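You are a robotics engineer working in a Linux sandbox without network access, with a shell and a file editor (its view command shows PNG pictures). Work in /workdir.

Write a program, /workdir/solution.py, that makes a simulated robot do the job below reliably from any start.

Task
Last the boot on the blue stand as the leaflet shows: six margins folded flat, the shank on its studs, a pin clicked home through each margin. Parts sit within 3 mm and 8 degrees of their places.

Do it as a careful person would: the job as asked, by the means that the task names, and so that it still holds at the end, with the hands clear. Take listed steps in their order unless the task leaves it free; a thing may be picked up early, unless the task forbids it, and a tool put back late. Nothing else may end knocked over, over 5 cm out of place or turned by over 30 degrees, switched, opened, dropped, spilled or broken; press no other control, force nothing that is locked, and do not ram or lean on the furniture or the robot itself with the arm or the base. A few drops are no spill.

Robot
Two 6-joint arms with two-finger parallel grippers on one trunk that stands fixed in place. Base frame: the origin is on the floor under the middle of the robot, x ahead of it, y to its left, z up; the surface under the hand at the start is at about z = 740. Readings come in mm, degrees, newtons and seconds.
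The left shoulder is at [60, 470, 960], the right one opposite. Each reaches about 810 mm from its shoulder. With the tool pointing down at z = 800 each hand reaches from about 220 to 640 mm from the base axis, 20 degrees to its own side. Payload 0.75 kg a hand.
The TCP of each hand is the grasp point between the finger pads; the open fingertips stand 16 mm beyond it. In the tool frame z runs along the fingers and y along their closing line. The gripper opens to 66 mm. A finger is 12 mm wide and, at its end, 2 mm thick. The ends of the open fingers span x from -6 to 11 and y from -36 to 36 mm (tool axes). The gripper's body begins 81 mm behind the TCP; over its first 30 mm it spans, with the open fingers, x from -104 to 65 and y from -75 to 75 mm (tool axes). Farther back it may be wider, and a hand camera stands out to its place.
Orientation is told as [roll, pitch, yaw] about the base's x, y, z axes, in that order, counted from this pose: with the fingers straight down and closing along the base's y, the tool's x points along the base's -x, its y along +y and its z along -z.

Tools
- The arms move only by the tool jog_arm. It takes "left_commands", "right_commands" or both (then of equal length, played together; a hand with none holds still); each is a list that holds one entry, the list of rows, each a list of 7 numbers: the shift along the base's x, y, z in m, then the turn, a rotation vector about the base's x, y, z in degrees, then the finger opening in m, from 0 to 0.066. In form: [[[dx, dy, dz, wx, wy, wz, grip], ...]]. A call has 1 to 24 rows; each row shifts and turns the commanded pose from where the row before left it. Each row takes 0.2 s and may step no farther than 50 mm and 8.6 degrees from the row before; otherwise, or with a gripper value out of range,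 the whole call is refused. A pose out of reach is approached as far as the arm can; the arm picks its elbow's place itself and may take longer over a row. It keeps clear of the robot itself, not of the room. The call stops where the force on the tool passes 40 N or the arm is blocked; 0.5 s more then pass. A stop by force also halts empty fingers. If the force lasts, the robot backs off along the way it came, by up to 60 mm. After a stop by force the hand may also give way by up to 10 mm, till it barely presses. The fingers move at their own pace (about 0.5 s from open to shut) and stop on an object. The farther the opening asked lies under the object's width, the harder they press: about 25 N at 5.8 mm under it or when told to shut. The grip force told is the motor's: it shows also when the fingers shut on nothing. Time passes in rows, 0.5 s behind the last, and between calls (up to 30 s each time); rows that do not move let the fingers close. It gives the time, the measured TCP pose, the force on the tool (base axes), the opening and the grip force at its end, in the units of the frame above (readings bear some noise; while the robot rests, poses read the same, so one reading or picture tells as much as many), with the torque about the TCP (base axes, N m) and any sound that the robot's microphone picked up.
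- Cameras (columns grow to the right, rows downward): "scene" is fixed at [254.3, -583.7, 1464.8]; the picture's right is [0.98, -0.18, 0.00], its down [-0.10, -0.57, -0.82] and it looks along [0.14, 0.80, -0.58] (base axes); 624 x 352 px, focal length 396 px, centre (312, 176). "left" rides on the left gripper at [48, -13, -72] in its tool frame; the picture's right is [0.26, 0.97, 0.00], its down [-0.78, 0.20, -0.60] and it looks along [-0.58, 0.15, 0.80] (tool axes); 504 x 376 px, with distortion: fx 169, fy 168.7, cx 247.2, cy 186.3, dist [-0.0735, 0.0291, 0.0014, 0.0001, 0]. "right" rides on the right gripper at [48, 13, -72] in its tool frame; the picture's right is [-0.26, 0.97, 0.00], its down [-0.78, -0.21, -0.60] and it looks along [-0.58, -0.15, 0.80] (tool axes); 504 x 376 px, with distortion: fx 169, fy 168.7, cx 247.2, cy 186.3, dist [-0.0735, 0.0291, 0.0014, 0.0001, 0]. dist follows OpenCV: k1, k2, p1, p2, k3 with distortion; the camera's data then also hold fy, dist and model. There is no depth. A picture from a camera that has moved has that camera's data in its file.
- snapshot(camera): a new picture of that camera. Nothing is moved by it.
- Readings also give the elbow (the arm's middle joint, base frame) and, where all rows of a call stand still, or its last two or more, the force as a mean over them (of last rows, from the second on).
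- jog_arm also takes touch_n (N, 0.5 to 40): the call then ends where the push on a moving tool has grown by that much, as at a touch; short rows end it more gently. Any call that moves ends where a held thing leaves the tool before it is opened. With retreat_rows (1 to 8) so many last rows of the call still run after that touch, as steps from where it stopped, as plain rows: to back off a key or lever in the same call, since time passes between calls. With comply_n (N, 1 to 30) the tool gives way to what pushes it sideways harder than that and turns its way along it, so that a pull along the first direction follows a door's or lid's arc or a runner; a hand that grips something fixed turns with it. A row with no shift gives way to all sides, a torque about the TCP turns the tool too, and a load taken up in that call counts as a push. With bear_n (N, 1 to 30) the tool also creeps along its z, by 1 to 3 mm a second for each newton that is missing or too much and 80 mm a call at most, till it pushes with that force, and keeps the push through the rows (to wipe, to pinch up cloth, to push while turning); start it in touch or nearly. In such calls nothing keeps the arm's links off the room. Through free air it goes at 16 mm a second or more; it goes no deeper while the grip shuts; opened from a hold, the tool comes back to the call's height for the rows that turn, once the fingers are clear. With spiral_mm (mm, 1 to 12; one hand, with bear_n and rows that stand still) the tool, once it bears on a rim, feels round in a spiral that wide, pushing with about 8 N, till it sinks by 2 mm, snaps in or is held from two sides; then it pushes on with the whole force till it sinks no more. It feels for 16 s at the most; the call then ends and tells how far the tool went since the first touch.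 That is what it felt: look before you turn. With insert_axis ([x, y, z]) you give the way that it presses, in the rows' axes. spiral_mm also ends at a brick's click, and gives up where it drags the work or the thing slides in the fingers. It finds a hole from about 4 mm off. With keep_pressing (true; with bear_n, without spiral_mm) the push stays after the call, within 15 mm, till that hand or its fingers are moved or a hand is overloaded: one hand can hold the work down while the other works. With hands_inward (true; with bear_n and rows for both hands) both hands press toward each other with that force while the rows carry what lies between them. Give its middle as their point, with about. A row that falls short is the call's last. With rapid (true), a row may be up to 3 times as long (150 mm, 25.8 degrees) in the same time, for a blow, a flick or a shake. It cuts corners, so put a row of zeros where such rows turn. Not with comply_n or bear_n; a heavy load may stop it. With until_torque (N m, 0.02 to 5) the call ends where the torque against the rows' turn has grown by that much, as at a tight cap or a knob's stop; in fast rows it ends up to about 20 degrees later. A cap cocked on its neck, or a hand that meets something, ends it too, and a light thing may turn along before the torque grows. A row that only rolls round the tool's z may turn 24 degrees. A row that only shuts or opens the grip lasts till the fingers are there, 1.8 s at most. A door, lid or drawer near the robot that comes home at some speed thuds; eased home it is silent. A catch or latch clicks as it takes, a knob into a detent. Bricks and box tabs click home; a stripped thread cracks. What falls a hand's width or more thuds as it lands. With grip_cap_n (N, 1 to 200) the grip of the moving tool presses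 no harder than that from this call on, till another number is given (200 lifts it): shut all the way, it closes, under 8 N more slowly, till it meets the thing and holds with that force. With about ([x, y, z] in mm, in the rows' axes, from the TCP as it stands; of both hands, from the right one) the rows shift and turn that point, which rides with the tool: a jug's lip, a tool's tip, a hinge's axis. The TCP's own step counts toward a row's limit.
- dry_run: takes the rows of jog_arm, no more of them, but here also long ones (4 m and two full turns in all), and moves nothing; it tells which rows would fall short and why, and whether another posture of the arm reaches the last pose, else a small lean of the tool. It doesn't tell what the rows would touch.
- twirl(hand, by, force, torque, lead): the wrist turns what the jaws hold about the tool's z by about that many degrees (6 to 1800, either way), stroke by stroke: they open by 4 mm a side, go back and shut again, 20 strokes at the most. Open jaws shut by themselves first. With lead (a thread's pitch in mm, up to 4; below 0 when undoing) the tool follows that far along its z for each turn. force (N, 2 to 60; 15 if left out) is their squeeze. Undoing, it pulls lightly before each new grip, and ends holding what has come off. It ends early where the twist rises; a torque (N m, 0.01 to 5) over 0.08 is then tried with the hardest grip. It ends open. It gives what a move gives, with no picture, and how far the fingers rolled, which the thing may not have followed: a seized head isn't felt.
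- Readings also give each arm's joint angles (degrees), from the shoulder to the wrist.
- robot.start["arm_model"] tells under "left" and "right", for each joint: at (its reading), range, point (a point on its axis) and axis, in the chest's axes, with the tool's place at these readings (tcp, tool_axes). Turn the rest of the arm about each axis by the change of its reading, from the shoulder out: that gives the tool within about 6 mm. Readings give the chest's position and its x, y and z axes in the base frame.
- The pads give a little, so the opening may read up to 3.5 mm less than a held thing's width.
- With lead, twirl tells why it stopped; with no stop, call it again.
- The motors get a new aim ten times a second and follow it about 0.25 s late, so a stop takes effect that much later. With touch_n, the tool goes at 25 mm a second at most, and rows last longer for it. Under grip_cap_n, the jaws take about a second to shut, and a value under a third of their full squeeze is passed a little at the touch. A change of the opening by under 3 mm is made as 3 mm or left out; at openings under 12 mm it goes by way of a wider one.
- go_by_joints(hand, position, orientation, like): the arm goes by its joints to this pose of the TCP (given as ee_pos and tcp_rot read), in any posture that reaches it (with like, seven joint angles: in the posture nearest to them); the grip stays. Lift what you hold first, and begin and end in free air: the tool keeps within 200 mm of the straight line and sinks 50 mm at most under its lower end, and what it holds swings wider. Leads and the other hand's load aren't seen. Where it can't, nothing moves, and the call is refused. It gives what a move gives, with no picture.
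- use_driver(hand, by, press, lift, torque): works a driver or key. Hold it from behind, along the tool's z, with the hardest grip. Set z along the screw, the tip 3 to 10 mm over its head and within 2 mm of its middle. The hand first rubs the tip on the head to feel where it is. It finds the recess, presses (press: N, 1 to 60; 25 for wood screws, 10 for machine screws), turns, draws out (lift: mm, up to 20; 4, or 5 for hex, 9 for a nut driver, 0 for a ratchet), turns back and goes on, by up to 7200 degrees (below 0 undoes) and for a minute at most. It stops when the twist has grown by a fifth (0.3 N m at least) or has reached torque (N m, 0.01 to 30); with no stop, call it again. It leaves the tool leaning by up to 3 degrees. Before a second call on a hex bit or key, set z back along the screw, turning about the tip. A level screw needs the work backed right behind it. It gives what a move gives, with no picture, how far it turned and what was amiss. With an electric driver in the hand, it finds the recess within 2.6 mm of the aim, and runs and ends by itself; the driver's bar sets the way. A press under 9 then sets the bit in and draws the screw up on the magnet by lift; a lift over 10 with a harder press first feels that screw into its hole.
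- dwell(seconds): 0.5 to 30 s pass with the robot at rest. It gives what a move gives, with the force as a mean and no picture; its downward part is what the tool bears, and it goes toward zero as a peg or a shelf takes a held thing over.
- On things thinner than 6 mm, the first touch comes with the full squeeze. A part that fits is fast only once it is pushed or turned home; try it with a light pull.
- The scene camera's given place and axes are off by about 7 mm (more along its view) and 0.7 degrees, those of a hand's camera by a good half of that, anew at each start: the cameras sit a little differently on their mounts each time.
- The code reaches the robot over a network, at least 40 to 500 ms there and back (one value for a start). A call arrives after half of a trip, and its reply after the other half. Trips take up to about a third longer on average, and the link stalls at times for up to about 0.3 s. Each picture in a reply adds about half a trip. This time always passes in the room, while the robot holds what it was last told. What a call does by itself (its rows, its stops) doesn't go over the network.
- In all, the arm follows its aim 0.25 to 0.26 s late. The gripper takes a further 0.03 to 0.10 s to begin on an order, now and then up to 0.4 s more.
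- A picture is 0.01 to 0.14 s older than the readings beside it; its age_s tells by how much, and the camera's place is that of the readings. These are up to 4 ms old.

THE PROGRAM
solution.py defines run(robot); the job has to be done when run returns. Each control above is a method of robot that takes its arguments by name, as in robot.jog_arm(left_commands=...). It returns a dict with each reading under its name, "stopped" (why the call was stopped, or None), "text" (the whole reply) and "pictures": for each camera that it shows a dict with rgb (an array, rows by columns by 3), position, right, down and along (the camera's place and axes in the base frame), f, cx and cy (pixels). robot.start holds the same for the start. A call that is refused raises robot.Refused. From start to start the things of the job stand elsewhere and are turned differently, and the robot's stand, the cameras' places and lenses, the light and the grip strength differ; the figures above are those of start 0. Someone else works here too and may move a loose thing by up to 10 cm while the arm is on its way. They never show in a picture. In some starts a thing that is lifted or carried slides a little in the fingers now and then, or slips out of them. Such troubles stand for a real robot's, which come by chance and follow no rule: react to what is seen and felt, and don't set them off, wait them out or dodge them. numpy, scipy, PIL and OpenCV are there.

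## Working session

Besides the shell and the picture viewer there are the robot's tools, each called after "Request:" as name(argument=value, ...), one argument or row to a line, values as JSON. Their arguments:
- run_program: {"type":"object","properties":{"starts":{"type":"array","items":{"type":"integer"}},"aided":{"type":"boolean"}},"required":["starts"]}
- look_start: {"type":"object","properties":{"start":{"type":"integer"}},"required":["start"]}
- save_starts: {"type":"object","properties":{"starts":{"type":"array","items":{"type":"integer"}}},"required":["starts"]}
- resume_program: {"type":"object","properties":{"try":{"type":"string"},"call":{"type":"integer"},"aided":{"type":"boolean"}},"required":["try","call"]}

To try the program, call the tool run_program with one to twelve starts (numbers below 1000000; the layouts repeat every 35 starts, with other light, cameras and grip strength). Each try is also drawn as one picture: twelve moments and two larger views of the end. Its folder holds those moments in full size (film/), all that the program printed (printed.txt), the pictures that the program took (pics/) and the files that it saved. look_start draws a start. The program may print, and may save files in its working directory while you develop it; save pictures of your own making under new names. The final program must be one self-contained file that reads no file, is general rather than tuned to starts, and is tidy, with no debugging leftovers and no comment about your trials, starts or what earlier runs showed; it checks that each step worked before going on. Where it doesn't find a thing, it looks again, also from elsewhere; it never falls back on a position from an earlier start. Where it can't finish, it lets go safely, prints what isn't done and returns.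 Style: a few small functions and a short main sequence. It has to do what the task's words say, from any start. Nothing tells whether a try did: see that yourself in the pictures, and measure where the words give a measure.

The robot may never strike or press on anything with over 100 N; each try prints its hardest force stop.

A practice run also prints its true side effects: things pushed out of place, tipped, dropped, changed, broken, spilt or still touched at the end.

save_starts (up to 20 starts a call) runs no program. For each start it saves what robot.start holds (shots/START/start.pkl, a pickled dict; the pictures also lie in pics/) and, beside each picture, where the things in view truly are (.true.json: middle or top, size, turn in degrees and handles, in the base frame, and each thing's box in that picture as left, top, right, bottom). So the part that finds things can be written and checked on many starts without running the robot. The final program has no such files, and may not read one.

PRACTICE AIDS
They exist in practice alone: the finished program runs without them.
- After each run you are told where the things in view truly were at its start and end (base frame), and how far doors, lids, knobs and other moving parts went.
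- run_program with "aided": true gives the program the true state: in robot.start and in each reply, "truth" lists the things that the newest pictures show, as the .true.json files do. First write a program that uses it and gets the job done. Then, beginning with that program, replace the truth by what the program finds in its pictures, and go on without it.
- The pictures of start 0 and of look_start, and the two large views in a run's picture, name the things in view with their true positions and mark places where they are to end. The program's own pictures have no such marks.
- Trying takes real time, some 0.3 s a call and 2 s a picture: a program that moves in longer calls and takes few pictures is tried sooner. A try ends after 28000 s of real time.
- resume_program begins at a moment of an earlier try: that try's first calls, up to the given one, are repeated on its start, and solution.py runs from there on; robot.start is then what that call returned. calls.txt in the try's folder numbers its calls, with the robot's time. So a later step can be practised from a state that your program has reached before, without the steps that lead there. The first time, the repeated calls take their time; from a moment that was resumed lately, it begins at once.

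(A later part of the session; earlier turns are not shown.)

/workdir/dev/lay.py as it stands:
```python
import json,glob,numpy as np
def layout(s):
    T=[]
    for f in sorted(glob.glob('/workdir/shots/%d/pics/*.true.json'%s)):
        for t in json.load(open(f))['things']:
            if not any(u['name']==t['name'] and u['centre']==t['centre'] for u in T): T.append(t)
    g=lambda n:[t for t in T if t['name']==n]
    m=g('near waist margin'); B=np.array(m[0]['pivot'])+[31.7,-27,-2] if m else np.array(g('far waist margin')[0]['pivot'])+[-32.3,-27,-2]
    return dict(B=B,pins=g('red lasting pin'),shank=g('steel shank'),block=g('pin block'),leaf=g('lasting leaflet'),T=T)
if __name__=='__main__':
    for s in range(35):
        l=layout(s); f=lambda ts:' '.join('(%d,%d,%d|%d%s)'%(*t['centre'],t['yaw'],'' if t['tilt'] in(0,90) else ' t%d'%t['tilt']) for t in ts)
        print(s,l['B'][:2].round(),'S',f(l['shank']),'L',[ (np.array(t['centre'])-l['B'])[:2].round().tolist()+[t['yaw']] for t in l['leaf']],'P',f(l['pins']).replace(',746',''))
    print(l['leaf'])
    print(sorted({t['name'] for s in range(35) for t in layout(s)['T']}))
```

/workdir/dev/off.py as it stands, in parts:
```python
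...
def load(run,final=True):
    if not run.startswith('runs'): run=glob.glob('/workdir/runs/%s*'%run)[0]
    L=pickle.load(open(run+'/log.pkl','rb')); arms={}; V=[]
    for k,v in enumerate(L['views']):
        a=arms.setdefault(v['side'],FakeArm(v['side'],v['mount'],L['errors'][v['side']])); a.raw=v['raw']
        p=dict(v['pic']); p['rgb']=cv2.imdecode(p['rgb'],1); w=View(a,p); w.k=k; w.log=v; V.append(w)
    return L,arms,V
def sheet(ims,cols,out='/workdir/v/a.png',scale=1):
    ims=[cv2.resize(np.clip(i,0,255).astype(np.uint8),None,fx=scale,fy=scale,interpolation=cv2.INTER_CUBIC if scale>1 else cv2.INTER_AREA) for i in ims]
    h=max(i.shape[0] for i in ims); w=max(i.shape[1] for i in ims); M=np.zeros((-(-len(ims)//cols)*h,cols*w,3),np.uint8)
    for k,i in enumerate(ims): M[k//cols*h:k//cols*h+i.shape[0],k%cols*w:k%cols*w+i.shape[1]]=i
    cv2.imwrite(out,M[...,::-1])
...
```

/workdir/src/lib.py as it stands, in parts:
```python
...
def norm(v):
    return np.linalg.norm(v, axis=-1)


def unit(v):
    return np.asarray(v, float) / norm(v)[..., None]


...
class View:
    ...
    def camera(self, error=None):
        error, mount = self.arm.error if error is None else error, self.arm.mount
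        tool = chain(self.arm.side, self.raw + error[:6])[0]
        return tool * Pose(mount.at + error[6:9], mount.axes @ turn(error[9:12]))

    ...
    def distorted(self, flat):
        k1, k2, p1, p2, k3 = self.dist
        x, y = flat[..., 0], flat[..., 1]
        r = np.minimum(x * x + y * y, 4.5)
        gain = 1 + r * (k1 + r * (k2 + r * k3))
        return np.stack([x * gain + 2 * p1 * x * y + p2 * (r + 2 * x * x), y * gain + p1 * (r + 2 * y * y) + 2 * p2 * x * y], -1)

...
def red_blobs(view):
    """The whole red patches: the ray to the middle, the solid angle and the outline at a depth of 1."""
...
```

View /workdir/v/a.png

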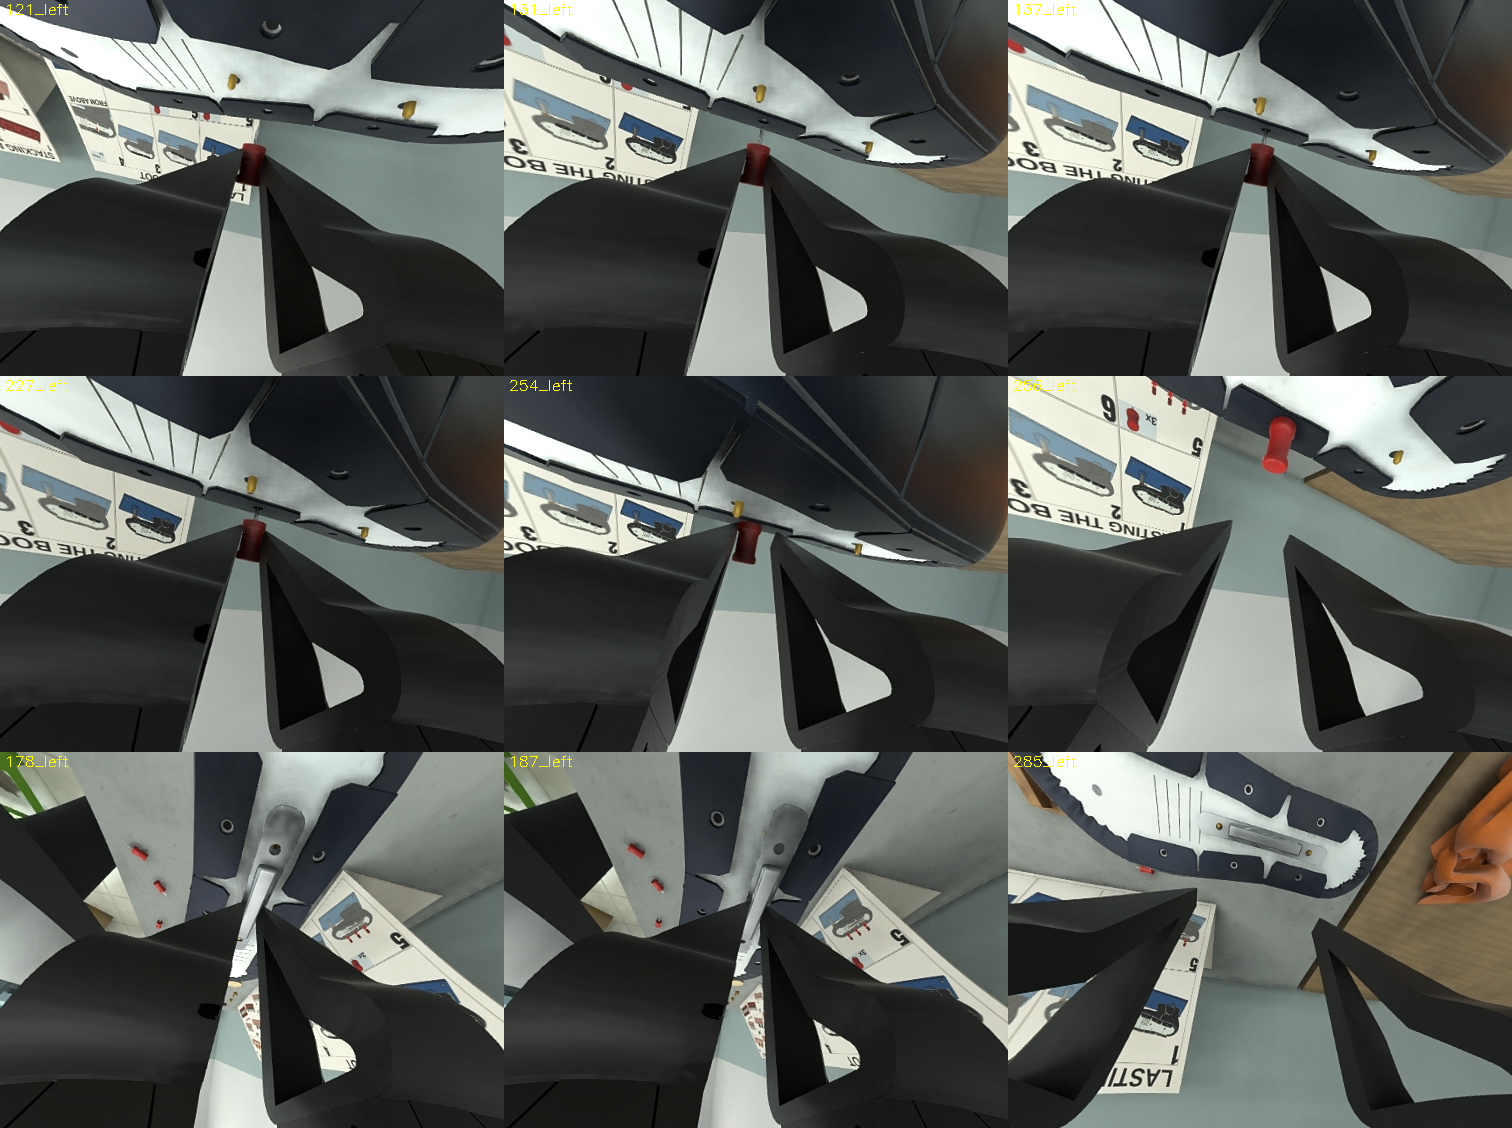

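```bash
cd /workdir && grep -v '^ *$' runs/009_start0/printed.txt | cut -c1-110 | head -64; grep -v '^ *$' runs/010_start0/printed.txt | cut -c1-130 | head -26; cd dev; cat > b6.py <<'EOF'
from off import *
ims=[]
for s in (35,36,37,38):
    L,arms,V=load('014_start%d'%s)
    B=sorted([b for v in V for b in red_blobs(v) if any(norm(np.cross(p-v.camera().at,unit(v.camera().axes@b.ray)))<4 for p in L['pins']) and norm(b.ray)<1.3],key=lambda b:-b.size)[:5]
    for b in B:
        v=b.view; f=np.diag(v.lens)[:2]; c=(v.distorted(b.ray[:2])*f+v.lens[:2,2]).round().astype(int)
        im=cv2.resize(cv2.getRectSubPix(v.rgb,(60,60),tuple(map(float,c))),None,fx=5,fy=5,interpolation=cv2.INTER_CUBIC).clip(0,255).astype(np.uint8)
        o=(v.distorted(b.outline)*f+v.lens[:2,2]-c+30)*5
        cv2.polylines(im,[o.round().astype(np.int32)],True,(0,255,0),1); ims.append(im)
sheet(ims,5)
EOF
python b6.py
```

```text
86
[ -42.43    9.4   115.31   72.44   46.31 -106.76]
off [0, 0] 5 [0.5  0.16 2.63] [-9.7  8.  -1. ] [([487.0, 274.0, 936.0], 1)]
   0 [ 0.36 -0.63 -0.01] [ 11.  -11.1  -3.2] [-0.    2.89 -1.89 -0.11  0.43 -0.07] [ 0.12 -1.75  0.45  0.21 -0
   -2 [ 0.72  0.07 -0.64] [-1.1 -3.9  6.5] [-0.89 -2.01 -1.75 -0.18  0.4  -0.13] [ 0.02  0.36  0.27 -0.15  0.0
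   -4 [ 0.65  0.11 -1.04] [ 1.  -1.9  7.3] [-0.08 -2.34 -2.07 -0.13  0.14 -0.09] [-0.22  0.56  0.18 -0.36  0.3
   -6 [ 0.5   0.1  -1.85] [ 3.  -1.3  8. ] [ 0.11 -2.63 -2.58 -0.1  -0.39 -0.06] [-0.15  0.7   0.25 -0.13  0.3
[([487.0, 274.0, 932.0], 1)]
  up [ 0.83 -1.43  9.78]
off [2, 0] 1 [ 1.84 -0.16  1.8 ] [ 0.9 -2.   4.5] [([488.0, 274.0, 935.0], 1)]
   0 [2.46 0.41 0.07] [ 4.1 -0.6  5.4] [ 0.47 -1.68 -2.05 -0.12 -0.5  -0.05] [-0.31  0.27  0.26  0.08  0.56 -0
   -2 [ 2.47  0.94 -1.66] [ 2.5 -1.6  6.4] [ 0.4  -1.87 -1.95 -0.12  0.24 -0.05] [-0.23  0.29 -0.13 -0.66  0.4
   -4 [ 2.43  0.82 -1.96] [-13.4  11.8   2.9] [-0.24 -2.85  2.53  0.1  -0.28  0.11] [-0.23  0.48 -0.69 -0.46  
   -6 [ 2.56  0.8  -1.96] [-10.9   8.    5.8] [-0.62 -3.36  1.13 -0.18 -0.39  0.01] [-0.22  0.66 -0.61  0.32  
[([489.0, 275.0, 932.0], 1)]
  up [2.34 1.63 9.95]
off [-2, 0] 5 [-1.65  1.02  2.52] [-6.4  7.   0.5] [([485.0, 275.0, 936.0], 0)]
   0 [-2.55  1.17  0.65] [ 3.1 -3.9  8.2] [ 0.1  -2.19 -2.65 -0.13  0.46 -0.05] [ 0.22  0.24  0.31  0.2  -0.66
   -2 [-2.28  1.1   0.65] [ 0.8 -2.8  8.4] [-0.12 -2.51 -2.25 -0.13  0.48 -0.04] [ 0.23  0.47  0.29  0.06 -0.6
   -4 [-1.67  1.03 -1.42] [ 2.4 -3.4  7.9] [ 0.05 -2.27 -2.5  -0.01  0.5  -0.03] [ 0.18  0.39  0.33 -0.13 -0.6
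   -6 [-1.08  0.82 -2.24] [ 1.3 -2.5 10.7] [ 0.07 -3.42 -2.92  0.03  0.57 -0.03] [ 0.1   0.52  0.41 -0.4  -0.5
[([485.0, 275.0, 931.0], 0)]
  up [-1.22  2.65  8.24]
off [0, 2] 5 [0.1  0.68 3.16] [-12.    8.2   0.9] [([487.0, 275.0, 937.0], 0)]
   0 [ 0.22  2.01 -0.95] [ 0.9 -4.3  6.6] [-0.57 -1.78 -2.02 -0.1   0.43 -0.02] [ 0.07  0.03  0.5   0.48 -0.22
   -2 [ 0.03  0.   -2.01] [ 1.7 -3.3  6.7] [-0.09 -1.91 -2.11 -0.15  0.4  -0.11] [-0.07  0.25  0.21 -0.23  0.2
   -4 [ 0.2   0.05 -2.41] [-1.2 -1.8  7.7] [-1.03 -2.8  -1.99 -0.09 -0.43 -0.06] [ 0.18  0.42  0.16 -0.43  0.6
   -6 [ 0.39  0.01 -2.62] [-1.7 -5.3  9.5] [-1.64 -3.11 -2.64 -0.19  0.07 -0.13] [0.18 0.6  0.39 0.1  0.56 0.3
[([487.0, 275.0, 931.0], 1)]
  up [ 1.28 -0.23  7.72]
off [0, -2] 1 [-0.24 -2.29  1.87] [-0.7 -2.2  5. ] [([486.0, 272.0, 935.0], 1)]
   0 [ 0.29 -1.7   0.72] [ 1.8 -3.6  6.4] [-0.11 -1.7  -2.02 -0.15  0.47 -0.07] [ 0.03  0.38  0.07 -0.07 -0.01
   -2 [ 0.35 -1.35 -0.01] [-1.1 -1.1  4.8] [-0.2  -1.58 -0.99 -0.11  0.38 -0.06] [-0.3   0.52  0.08  0.28  0.4
   -4 [ 0.31  0.02 -1.45] [0.  0.5 6.1] [ 0.25 -2.2  -1.4   0.09  0.21  0.01] [-0.43  0.74 -0.02 -0.1   0.57 -
   -6 [ 0.5  -0.17 -2.58] [-12.7   8.8   5.1] [-0.71 -3.36  1.58 -0.11 -0.2  -0.05] [-0.41  0.78 -0.77  0.08  
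[([487.0, 274.0, 931.0], 1)]
  up [ 0.8  -1.06  7.71]
off [3, 0] 5 [ 3.18 -0.81  2.43] [-8.2  5.5  0.3] [([490.0, 274.0, 936.0], 1)]
   0 [2.63 0.63 0.7 ] [0.7 0.6 3.7] [-0.06 -1.42 -1.03  0.08 -0.43  0.06] [-0.23  0.5  -0.04 -0.21  0.57  0.28
   -2 [ 2.62  0.75 -0.44] [-7.6  6.7  3.1] [ 0.26 -2.    1.23 -0.11  0.22 -0.02] [-0.25  0.59 -0.81 -0.21  0.4
   -4 [ 2.71  0.55 -0.64] [-11.6   9.4   3.2] [-0.26 -2.56  2.03 -0.08 -0.13  0.05] [-0.23  0.76 -0.65  0.48  
   -6 [ 2.47 -0.4  -1.64] [-16.8  12.3   5.4] [-0.84 -3.94  2.55 -0.21 -0.39  0.01] [ 0.01  0.72 -0.59  0.55  
[([489.0, 274.0, 932.0], 1)]
  up [ 3.2  -1.91  9.67]
off [-3, 0] 5 [-2.72 -0.47  2.77] [-1.   0.1 -8.7] [([484.0, 274.0, 936.0], 1)]
   0 [-1.5  -1.09  4.29] [-4.7  6.1  3.6] [ 0.2  -2.2   0.35 -0.14 -0.51 -0.07] [-0.36  0.75 -0.51  0.03  0.87
   -2 [-1.4  -1.09  1.35] [ 2.4 -0.1  5.8] [ 0.26 -1.96 -1.83  0.06 -0.31  0.03] [-0.17  0.42  0.49 -0.23  0.4
   -4 [-2.05 -0.29  0.31] [ 7.1 -3.5  6.3] [ 0.9  -1.41 -2.87 -0.07  0.16 -0.06] [-0.15  0.64  0.36 -0.5   0.2
   -6 [-1.99 -0.3  -0.2 ] [ 4.3 -1.6  6.6] [ 0.92 -1.86 -2.33  0.18  0.55  0.02] [-0.16  0.87  0.29 -0.93 -0.2
[([484.0, 274.0, 933.0], 1)]
  up [-1.78 -2.53 13.39]
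off [0, 0] 1 [ 0.28 -0.01  1.98] [ 1.  -3.1  6. ] [([487.0, 275.0, 935.0], 1)]
   0 [0.48 0.72 0.19] [ 2.5 -0.8  5.5] [ 0.11 -1.81 -1.86 -0.15 -0.45 -0.08] [-0.27  0.22  0.32  0.11  0.36 -0
   -2 [ 0.38 -0.2  -1.13] [ 2.4 -0.7  5.6] [ 0.22 -1.84 -1.84 -0.14 -0.31 -0.09] [-0.13  0.24  0.38  0.04  0.3
   -4 [ 0.27 -0.03 -2.26] [ 2.1 -2.8  8.8] [ 0.17 -2.54 -2.48 -0.12  0.5  -0.02] [-0.12  0.36  0.35  0.02 -0.2
   -6 [ 0.29 -0.05 -2.79] [-1.3 -3.2  9.5] [-0.7  -3.03 -2.25 -0.16  0.5  -0.05] [-0.14  0.61  0.26 -0.07 -0.1
[([487.0, 274.0, 931.0], 1)]
  up [ 0.48 -0.87  8.15]
3 [ 0.25 -0.17 -4.02] [ 0.    0.01 -1.  ] [-0.6  0.4  8.4] [ 0.16 -3.03 -1.85  0.1   0.31  0.01] [ 0.04  0.46  0.41 -0.28 -0.29  0
5 [ 0.26 -0.02 -5.05] [ 0.01  0.01 -1.  ] [ 0.9 -2.3  8.4] [-0.07 -2.73 -2.36  0.16  0.54  0.02] [-0.01  0.74  0.42 -0.8  -0.22  0
[([487.0, 274.0, 929.0], 1)]
7 [ 0.27 -0.02 -5.36] [ 0.01  0.01 -1.  ] [ 2.4 -4.4 13.4] [-0.2  -4.17 -3.92 -0.03  0.51 -0.04] [-0.    1.05  0.62 -0.81 -0.31 -0
9 [ 0.58 -0.17 -5.88] [ 0.01  0.01 -1.  ] [ 3.6 -4.5 15. ] [ 0.09 -4.7  -4.53 -0.08  0.51 -0.12] [-0.01  1.21  0.76 -1.09 -0.35  0
[([487.0, 274.0, 928.0], 1)]
11 [ 0.19  0.   -6.71] [ 0.01  0.01 -1.  ] [-1.5  2.  13.5] [ 0.13 -5.15 -2.87  0.25  0.09  0.03] [ 0.02  1.52  0.69 -1.36 -0.38  
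13 [ 0.22  0.05 -6.92] [ 0.01  0.01 -1.  ] [ 5.3 -5.1 17.5] [ 0.35 -5.56 -5.56 -0.07  0.51 -0.21] [ 0.    1.75  0.9  -1.53 -0.48  
[([487.0, 274.0, 927.0], 1)]
TEXT ['heard: snap']
15 [ 0.2   0.15 -9.82] [ 0.01  0.01 -1.  ] [ 6.4 -3.2 14.8] [ 0.9  -4.73 -4.91  0.32  0.56  0.01] [-0.07  1.71  0.9  -1.95 -0.26  
17 [  0.44  -0.02 -10.46] [ 0.01  0.01 -1.  ] [ 6.  -4.3 21.9] [ 0.48 -7.1  -6.54 -0.16  0.14 -0.19] [-0.03  2.17  1.07 -2.08 -0.4
[([487.0, 274.0, 923.0], 1)]
19 [  0.58   0.07 -10.56] [ 0.01  0.01 -1.  ] [ 4.2 -4.7 26.2] [ 0.33 -8.56 -7.18 -0.15  0.66 -0.16] [-0.    2.46  1.21 -2.2  -0.6
21 [  0.71   0.13 -10.66] [ 0.02  0.01 -1.  ] [ 0.5 -0.7 26. ] [-0.11 -9.19 -6.3   0.18  0.06  0.  ] [-0.01  2.71  1.27 -2.5  -0.6
[([487.0, 274.0, 923.0], 1)]
23 [  0.72   0.06 -10.66] [ 0.02  0.01 -1.  ] [ 4.7 -3.5 29.4] [ 0.43 -9.84 -7.95 -0.1   0.25 -0.16] [-0.    2.94  1.51 -2.31 -0.7
25 [  0.75   0.12 -10.67] [ 0.02  0.01 -1.  ] [ 4.9 -4.1 30.8] [  0.5  -10.29  -8.39  -0.13   0.45  -0.22] [-0.    3.18  1.58 -2.6
[([487.0, 274.0, 923.0], 1)]
27 [  0.75   0.14 -10.87] [ 0.02  0.01 -1.  ] [ 5.6 -4.9 29.3] [ 0.53 -9.68 -8.25  0.1   0.75 -0.11] [-0.01  3.39  1.67 -2.83 -0.8
29 [  0.71   0.46 -11.4 ] [ 0.02  0.01 -1.  ] [ 6.4 -3.7 30.9] [  0.75 -10.37  -8.7    0.22   0.47  -0.07] [-0.05  3.63  1.72 -3.0
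[([487.0, 274.0, 923.0], 1)]
clock: 221.7
left_ee_pos: [480.4, 287.6, 933.9]
left_tcp_rot: [-1.4, -55.0, 18.3]
left_wrist_force: [6.4, -3.7, 30.9]
```

View /workdir/v/a.png

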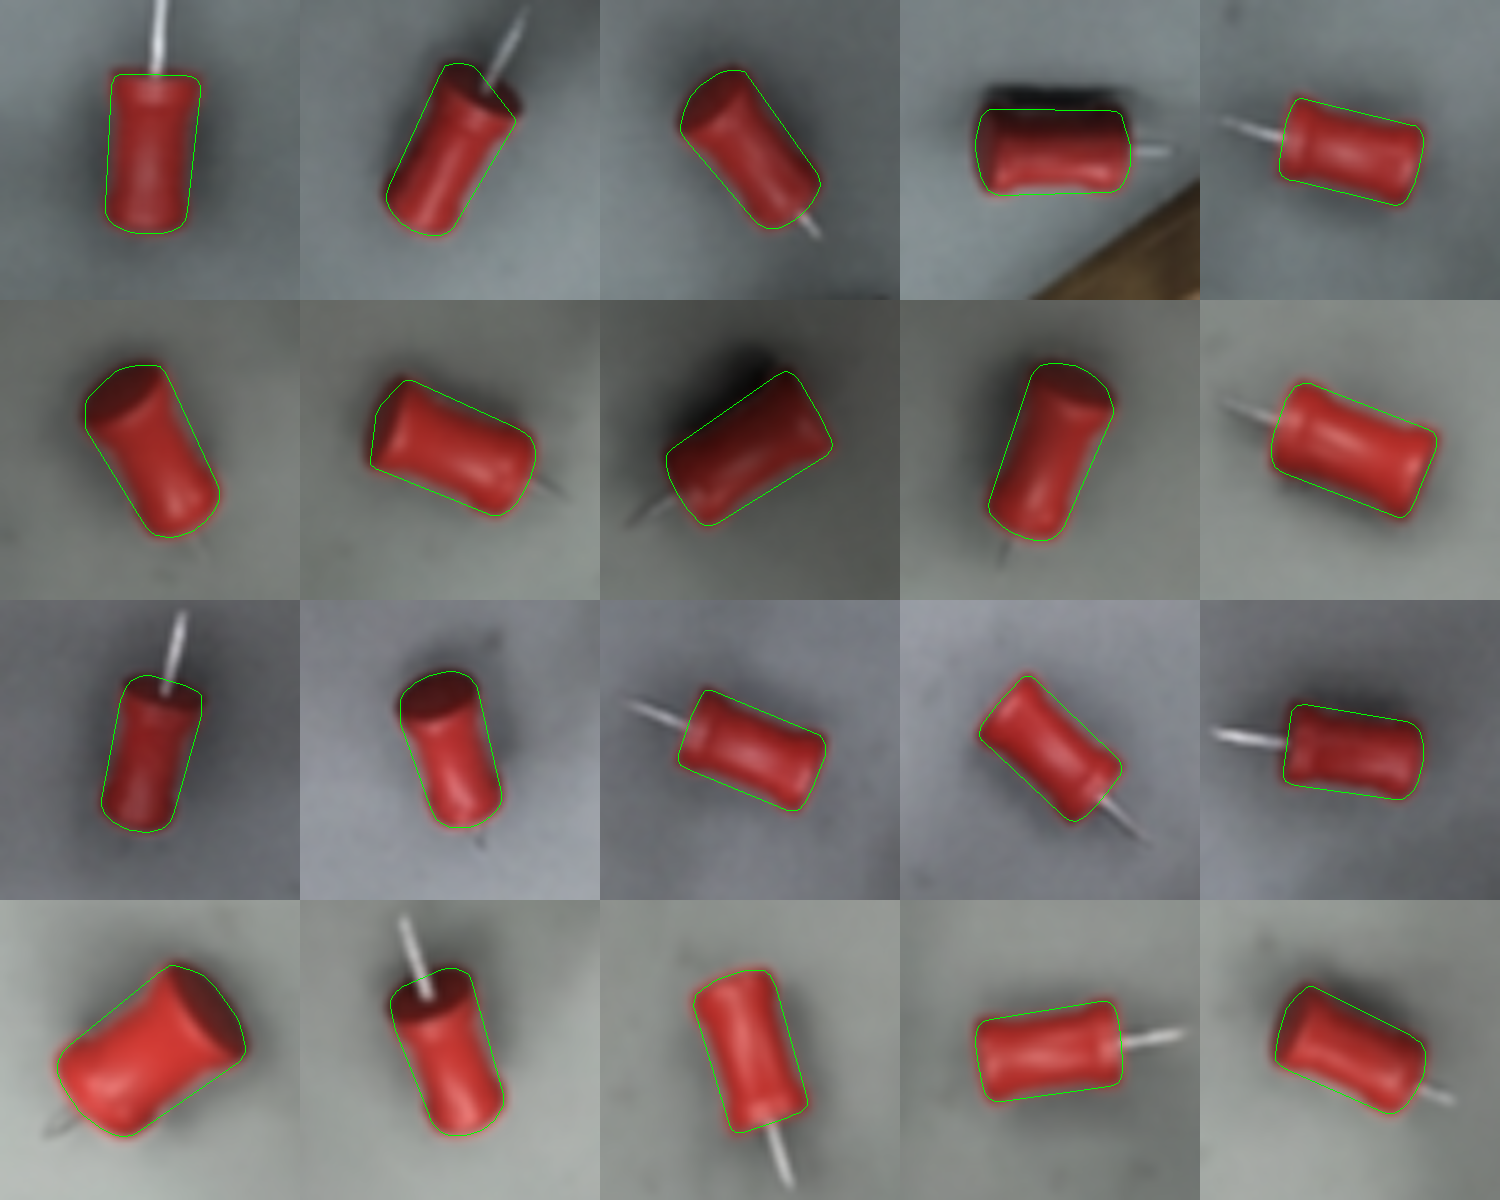

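```bash
cd /workdir && cat dev/e4.py | head -50; echo ------; cat dev/e5.py | head -70; echo -----; cat dev/e8.py | head -60; grep -v '^ *$' runs/007_start0/printed.txt | cut -c1-150 | head -50
```

```text
HINGE = [(-40.3, -53), (-35.5, 0), (-31, 53), (39.3, -53), (35.8, 0), (31.6, 53)]
def main(robot):
    L, Rr = Arm(robot, 'left'), Arm(robot, 'right')
    L.zero = np.array([-0.9, 0.35, -0.26, 2.65, -1.32, 0.67]); B = np.array([467.45, 276, 916])
    Rr.travel(ik('right', np.array([300, -400, 1050.]), attitude(10, 0)))
    L.grip = 0; R = attitude(0, 15)
    L.travel(L.joints(B + [0, 0, 100], R)); L.snap('before')
    for x, y in HINGE:
        s = -np.sign(x); H = B + [x, y, 2]; u = np.array([s, 0, 0.])
        a = H - u * 15 + [0, 0, 32]
        L.glide([a], R, step=15); print('n', L.settle(a, R, tol=1), L.at() - H)
        a = H - u * 15 + [0, 0, 10]
        L.glide([a], R); print('n', L.settle(a, R, tol=1), L.at() - H)
        L.glide([H + u * 7 + [0, 0, 10], H + u * 11 + [0, 0, 6]], R, step=3, free=False); print('swept', L.at() - H, L.force, L.torque)
        for F in (2, 5, 10):
            L.lean(np.array([0, 0, -F]), ahead=2); print('lean', F, L.at() - H, L.force, L.torque, L.aim - L.raw)
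        L.glide([L.at() + [0, 0, 30]], R); print('up', L.at() - H)
        L.snap('folded'); print([(t['name'], t['now']) for t in L.truth if 'now' in t])
    L.grip = 66
    for p, R in [(B + [30, 0, 70], attitude(0, 0)), (B + [0, 0, 50], attitude(-30, 45)), (B + [25, 0, 25], attitude(-30, 50))]:
        L.travel(L.joints(p, R), hold=2); L.snap('after')
    print([(t['name'], t['now']) for t in L.truth if 'now' in t])
run = guard(main)
------
HINGE = [(-40.3, -53), (-35.5, 0), (-31, 53), (39.3, -53), (35.8, 0), (31.6, 53)]
SOFT[:] = [0.3, 0.26, 0.15, 1., 0.3, 1.]
def pins(A): return [(t['centre'], t['yaw'], t['tilt']) for t in A.truth if 'pin' in t['name'] and 'block' not in t['name']]
def low(R, grip=np.array([3.4, 0, 0])):
    return max(-(R @ c)[2] for c in ([8.3, 0, 16], [-1.5, 0, 16]))
def pick(L, c, R, tag):
    # c: centre of the head; pad point lies so that the lowest fingertip corner is 1.2 mm over the table
    z = (low(R) + 1.2 - 6 + R[2, 0] * 3.4) / -R[2, 2]; pt = np.array([3.4, 0, z]); print('pad point', pt)
    L.grip = 30
    L.travel(L.joints(c + [0, 0, 50], R, pt)); L.settle(c + [0, 0, 50], R, pt, 1); L.snap(tag + ' over'); print(pins(L))
    L.glide([c + [0, 0, 14]], R, pt); L.settle(c + [0, 0, 14], R, pt); L.snap(tag + ' near')
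    L.glide([c], R, pt, step=4); L.settle(c, R, pt); print('at', L.at(pt) - c, L.force); L.snap(tag + ' at')
    L.grip = 0; L.send([], 3); print('shut', L.width, L.r['left_gripper_force'], L.at(pt) - c, L.force)
    p, Rn = L.pose(); held = Rn.T @ (c - p); print('held', held)
    L.snap(tag + ' shut'); print(pins(L))
    L.glide([c + [0, 0, 50]], R, pt); L.snap(tag + ' up'); print(pins(L), L.width)
    return held, Rn
def main(robot):
    L, Rr = Arm(robot, 'left'), Arm(robot, 'right')
    L.zero = np.array([-0.9, 0.35, -0.26, 2.65, -1.32, 0.67]); B = np.array([467.45, 276, 916])
    Rr.travel(ik('right', np.array([300, -400, 1050.]), attitude(10, 0)))
    L.grip = 0; R = attitude(0, 15)
    L.travel(L.joints(B + [0, 0, 100], R))
    for x, y in HINGE:
        s = -np.sign(x); H = B + [x, y, 2]; u = np.array([s, 0, 0.])
        a = H - u * 15 + [0, 0, 32]
        L.glide([a], R, step=15); L.settle(a, R, tol=1.5)
        L.glide([H - u * 15 + [0, 0, 10], H + u * 7 + [0, 0, 10], H + u * 11 + [0, 0, 6]], R, step=4, free=False)
        L.lean(np.array([0, 0, -8]), ahead=2); print('lean', L.at() - H, L.force)
        L.glide([L.at() + [0, 0, 30]], R, step=15)
    L.travel(L.joints([310, 130, 980], attitude(-60, 0)))
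    yaw = -60; d = np.array([np.cos(yaw * RAD), np.sin(yaw * RAD), 0]); c = np.array([327, 117.5, 746]) - 6 * d
    held, R0 = pick(L, c, attitude(yaw, 0), 'flat')
    S = np.array([320, 80, 746.]); h = 60
    R = attitude(h, 0)
    L.travel(L.joints(S + [0, 0, 40], rz(h - yaw) @ R0, held))
    R = rz(h - yaw) @ R0
    L.glide([S + [0, 0, 8]], R, held); L.settle(S + [0, 0, 8], R, held)
    L.glide([S + [0, 0, 0.5]], R, held, step=3); L.settle(S + [0, 0, 0.3], R, held); print('laid', L.at(held) - S, L.force)
    L.grip = 26; L.send([], 3); L.snap('let go'); print(pins(L))
    L.glide([S + [0, 0, 50]], R, held); L.snap('above'); print(pins(L))
    # the tip now points along h; a second grip leans towards it
    for tilt in (35,):
        R = attitude(h - 180, -tilt)
        held, R1 = pick(L, S, R, 'lean')
    axis = R1.T @ np.array([np.cos(h * RAD), np.sin(h * RAD), 0]); tip = held + 22 * axis; print('axis', axis, 'tip', tip)
    L.travel(L.joints([330, 120, 1000], attitude(-60, 0)))
    R = attitude(-15, 55); H = B + [24.1, 0.1, 2.5]
    L.travel(L.joints(H + [0, 0, 50], R, tip)); L.snap('over boot'); print(pins(L), R @ axis)
    L.glide([H + [0, 0, 5]], R, tip); L.settle(H + [0, 0, 5], R, tip, 0.4); print(L.at(tip) - H); L.snap('over hole'); print(pins(L))
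run = guard(main)
-----
def shank(A): return [(t['centre'], t['yaw'], t['tilt'], t['foot_top_z']) for t in A.truth if 'shank' in t['name']]
def main(robot):
    L = revive(robot, 'left', '008_start0', [-0.9, 0.35, -0.26, 2.65, -1.32, 0.67]); L.grip = 66
    B = np.array([467.45, 276, 916]); S = np.array([496, 30.5, 761.])
    L.travel(L.joints(B + [0, -150, 60], attitude(-60, 10)))
    for d, h, t in [((0, -30, 110), -90, 20), ((0, -25, 70), -90, 20), ((10, 0, 60), -40, 25), ((20, 10, 60), 0, 20), ((0, -30, 35), -90, 20)]:
        try: L.travel(L.joints(S + d, attitude(h, t)), hold=1); L.snap('shank')
        except RuntimeError as e: print(e)
    R = attitude(-90, 18); L.grip = 30
    L.glide([S + [0, 0, 12]], R); L.settle(S + [0, 0, 12], R); L.snap('near')
    L.glide([S + [0, 0, -2]], R, step=4); L.settle(S + [0, 0, -2], R); print(L.at() - S, L.force); L.snap('at')
    L.grip = 0; L.send([], 3); print(L.width, L.at() - S, L.force); L.snap('shut'); print(shank(L))
    L.glide([S + [0, 0, 40]], R); L.snap('up'); print(shank(L), L.width, L.at())
    L.glide([S + [0, 0, 220]], R, step=25)
    R = attitude(-90, 18); P = B + [1.5, 19, 0]
    L.travel(L.joints(P + [0, 0, 40], R)); L.snap('over'); print(shank(L), L.at() - P)
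    L.glide([P + [0, 0, 12]], R); L.settle(P + [0, 0, 12], R); L.snap('over'); print(shank(L), L.at() - P)
run = guard(main)
n 1 [-15.26  -0.36  31.29]
n 2 [-14.68   0.05  10.44]
swept [ 9.96 -1.44  6.13] [-14.3   8.5  -0.9] [-0.57 -2.09  2.42 -0.11  0.44 -0.07]
lean 2 [10.79 -0.9   2.18] [ 8.6 -6.   9.7] [ 0.15 -1.74 -3.44 -0.04  0.41  0.  ] [-0.1   0.59 -0.1  -0.18  0.81 -0.15]
lean 5 [10.96 -0.9   2.13] [ 7.1 -5.3 21.5] [ 0.04 -6.66 -6.45 -0.05  0.53  0.  ] [ 0.04  1.32  0.65 -0.34  0.03  0.12]
lean 10 [11.04 -0.93  2.07] [ 6.9 -6.9 31. ] [ -0.62 -10.22  -9.08  -0.03   0.62   0.1 ] [ 0.01  2.25  0.96 -0.54  0.31 -0.07]
up [11.43 -1.66 29.78]
[('near ball margin', -0.0), ('near waist margin', 75.9), ('far ball margin', 76.6), ('far waist margin', 74.1), ('near heel margin', 77.1), ('far hee
n 2 [-14.97   0.35  32.29]
n 2 [-14.48   0.09   9.33]
swept [ 6.99 -0.74  3.91] [-17.1   7.1   1.3] [-0.81 -3.1   2.33  0.05  0.56 -0.01]
lean 2 [ 8.38 -0.66  1.78] [10.1 -6.5 17.2] [-0.2  -3.92 -5.63 -0.02  0.54  0.02] [-0.08  0.69  0.1  -0.15  0.74 -0.21]
lean 5 [ 8.49 -0.63  1.76] [ 5.9 -3.3 24.1] [ 0.05 -7.32 -6.86 -0.03  0.57  0.03] [-0.    1.5   0.36 -0.21  0.45 -0.12]
lean 10 [ 8.62 -0.51  1.74] [ 7.5 -4.5 32.5] [ -0.09 -10.    -9.32   0.     0.65   0.08] [ 0.04  2.31  0.77 -0.58  0.6   0.19]
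up [ 7.98  0.3  29.83]
[('near waist margin', -0.0), ('near heel margin', 77.1), ('near ball margin', -0.0), ('far waist margin', 74.1), ('far ball margin', 76.6)]
n 3 [-15.32  -0.07  31.26]
n 3 [-14.37  -0.1   10.43]
swept [ 6.93 -0.55  3.44] [-21.    6.2  -2.1] [-0.66 -2.5   3.71 -0.16  0.5  -0.11]
lean 2 [ 7.74 -0.38  1.76] [ 1.4 -0.6 13.6] [ 0.06 -4.13 -3.38 -0.11  0.54 -0.05] [-0.03  0.42  0.68 -0.06 -0.25 -0.15]
lean 5 [ 8.18 -0.23  1.26] [-1.4 -0.9 20. ] [-0.52 -7.34 -5.3   0.14  0.06  0.06] [-0.07  1.16  0.79 -0.03 -0.08 -0.26]
lean 10 [8.29 0.04 1.19] [ 5.6 -2.6 30.2] [-0.09 -9.18 -8.34  0.14  0.68  0.05] [-0.05  1.95  1.3  -0.23 -0.19 -0.2 ]
up [ 8.54 -0.89 30.25]
[('near heel margin', -0.0), ('near waist margin', -0.0), ('far waist margin', 74.1), ('near ball margin', -0.0), ('far ball margin', 76.6)]
n 2 [15.03 -0.26 31.91]
n 1 [14.87 -0.23  9.07]
swept [-6.95  1.45  4.86] [ 23.6 -11.8  -0.2] [ 1.1   5.01 -1.75 -0.08  0.38 -0.01]
lean 2 [-7.59  1.14  0.55] [-0.5  0.9 10.2] [ 0.21 -4.54 -2.59 -0.06  0.26  0.03] [ 0.1   0.34  0.32 -0.12  0.    0.02]
lean 5 [-7.45  1.17  0.47] [ 7.3 -3.8 22.8] [ 0.29 -8.44 -6.71  0.09  0.55  0.06] [-0.02  1.31  0.73 -0.18 -0.05 -0.19]
lean 10 [-7.43  1.25  0.39] [ 4.3 -3.  27.3] [ -0.09 -11.    -7.76   0.13   0.54   0.04] [-0.    2.2   1.3  -0.46 -0.13 -0.19]
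up [-6.69  0.47 29.83]
[('far ball margin', -0.0), ('far waist margin', 74.1), ('near ball margin', -0.0), ('near waist margin', -0.0), ('far heel margin', 74.5), ('near hee
n 3 [15.14  0.39 31.95]
n 3 [14.38 -0.27  9.52]
swept [-6.48  1.08  6.16] [21.9 -9.2  0.8] [ 0.59  4.14 -2.15 -0.07  0.36 -0.04]
lean 2 [-6.97  1.01  2.82] [-5.8  1.8  6.4] [-0.38 -3.64 -1.1   0.07  0.13  0.02] [ 0.05  0.28  0.63 -0.02 -0.42 -0.12]
lean 5 [-7.33  0.91  0.39] [-2.7 -0.4 14.2] [-0.64 -6.28 -3.6   0.08  0.19  0.01] [ 0.01  0.93  0.9  -0.07 -0.33 -0.17]
lean 10 [-7.19  0.97  0.31] [ 0.9 -0.7 24.7] [ -0.09 -10.29  -6.99   0.02   0.1    0.  ] [-0.01  2.16  1.22 -0.38 -0.02 -0.17]
up [-5.98 -0.27 29.99]
[('far waist margin', -0.0), ('far heel margin', 74.5), ('far ball margin', -0.0), ('near waist margin', -0.0), ('near heel margin', -0.0), ('near bal
n 3 [15.46  0.33 32.68]
n 0 [14.74  0.69 10.5 ]
swept [-8.27  1.58  6.51] [18.6 -5.5  2.7] [ 0.42  2.79 -2.33 -0.04  0.49 -0.  ]
lean 2 [-9.14  1.15  1.39] [ 2.5 -1.9  8.2] [-0.35 -2.32 -2.15  0.03  0.46  0.01] [ 0.14  0.3   0.19 -0.15  0.16  0.05]
lean 5 [-8.89  1.21  1.22] [ 5.6 -3.8 19.5] [-0.62 -6.16 -5.62  0.11  0.55 -0.  ] [-0.    1.19  0.87 -0.13 -0.21 -0.04]
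lean 10 [-8.76  1.38  1.23] [ 6.7 -2.6 28.4] [-0.19 -9.56 -8.12  0.11  0.58  0.15] [-0.02  2.08  1.3  -0.27 -0.11 -0.16]
up [-9.06  2.9  27.96]
[('far heel margin', -0.0), ('near heel margin', -0.0), ('far waist margin', -0.0), ('near waist margin', -0.0), ('far ball margin', -0.0), ('near bal
[('far waist margin', -0.0), ('near waist margin', -0.0), ('far heel margin', -0.0), ('far ball margin', -0.0), ('near heel margin', -0.0), ('near bal
```

```bash
cd /workdir/dev && cat > b7.py <<'EOF'
from off import *
import json
seen={}
for s in (35,36,37,38):
    L,arms,V=load('014_start%d'%s); B=np.array([463,174 if s>36 else 274,740.])
    for v in V:
        for t in v.log['truth']:
            if 'margin' in t['name'] or 'lasting pin' in t['name']: continue
            seen.setdefault(t['name']+str((np.array(t['centre'])-B).round(-1)),((np.array(t['centre'])-B).round().tolist(),t.get('size'),t.get('yaw'),s))
for k in sorted(seen): print(k.split('[')[0],seen[k])
from lay import layout
for s in (7,9,34,21):
    l=layout(s); print(l['B'],[(t['name'],(np.array(t['centre'])-l['B']).round().tolist()) for t in l['T'] if 'lift' in t['name'] or 'piece' in t['name']])
EOF
python b7.py
```

```text
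black top piece ([85.0, -494.0, 4.0], [51.0, 54.0, 8.0], -98.0, 35)
brass wing nut ([115.0, -709.0, 10.0], [38.0, 17.0, 21.0], -110.0, 37)
brown heel lift ([-94.0, -584.0, 4.0], [54.0, 56.0, 8.0], -100.0, 35)
cream heel lift ([87.0, -585.0, 4.0], [60.0, 59.0, 8.0], -100.0, 35)
lasting leaflet ([250.0, -317.0, 133.0], [420.0, 193.0, 265.0], -92.0, 38)
lasting leaflet ([255.0, -191.0, 133.0], [420.0, 193.0, 265.0], -84.0, 37)
lasting leaflet ([257.0, -230.0, 133.0], [420.0, 193.0, 265.0], -87.0, 35)
lasting leaflet ([267.0, -148.0, 133.0], [420.0, 193.0, 265.0], -85.0, 36)
orange flannel ([-59.0, 385.0, 19.0], None, None, 38)
orange flannel ([-59.0, 386.0, 19.0], None, None, 37)
orange heel lift ([-3.0, -494.0, 4.0], [57.0, 57.0, 8.0], -88.0, 35)
orange heel lift ([-94.0, -954.0, 4.0], [57.0, 57.0, 8.0], -83.0, 35)
pin block ([-15.0, -244.0, 10.0], [104.0, 150.0, 20.0], -90.0, 35)
pin block ([-33.0, -267.0, 10.0], [104.0, 150.0, 20.0], -87.0, 37)
pin block ([-104.0, -239.0, 10.0], [104.0, 150.0, 20.0], -68.0, 36)
press bar ([-125.0, -769.0, 6.0], [226.0, 34.0, 12.0], -90.0, 35)
steel shank ([12.0, -264.0, 22.0], [96.0, 13.0, 5.0], -87.0, 37)
steel shank ([30.0, -244.0, 22.0], [96.0, 13.0, 5.0], -90.0, 35)
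steel shank ([-63.0, -222.0, 22.0], [96.0, 13.0, 5.0], -68.0, 36)
[512.7 224.  916. ] [('brown heel lift', [-94.0, -584.0, -172.0]), ('orange heel lift', [-3.0, -494.0, -172.0])]
[412.7 274.  916. ] [('orange heel lift', [-3.0, -494.0, -172.0]), ('brown heel lift', [-94.0, -584.0, -172.0])]
[412.7  24.  916. ] [('orange heel lift', [-3.0, -494.0, -172.0]), ('black top piece', [85.0, -494.0, -172.0])]
[412.7 324.  916. ] [('orange heel lift', [-3.0, -494.0, -172.0]), ('brown heel lift', [-94.0, -584.0, -172.0])]
```

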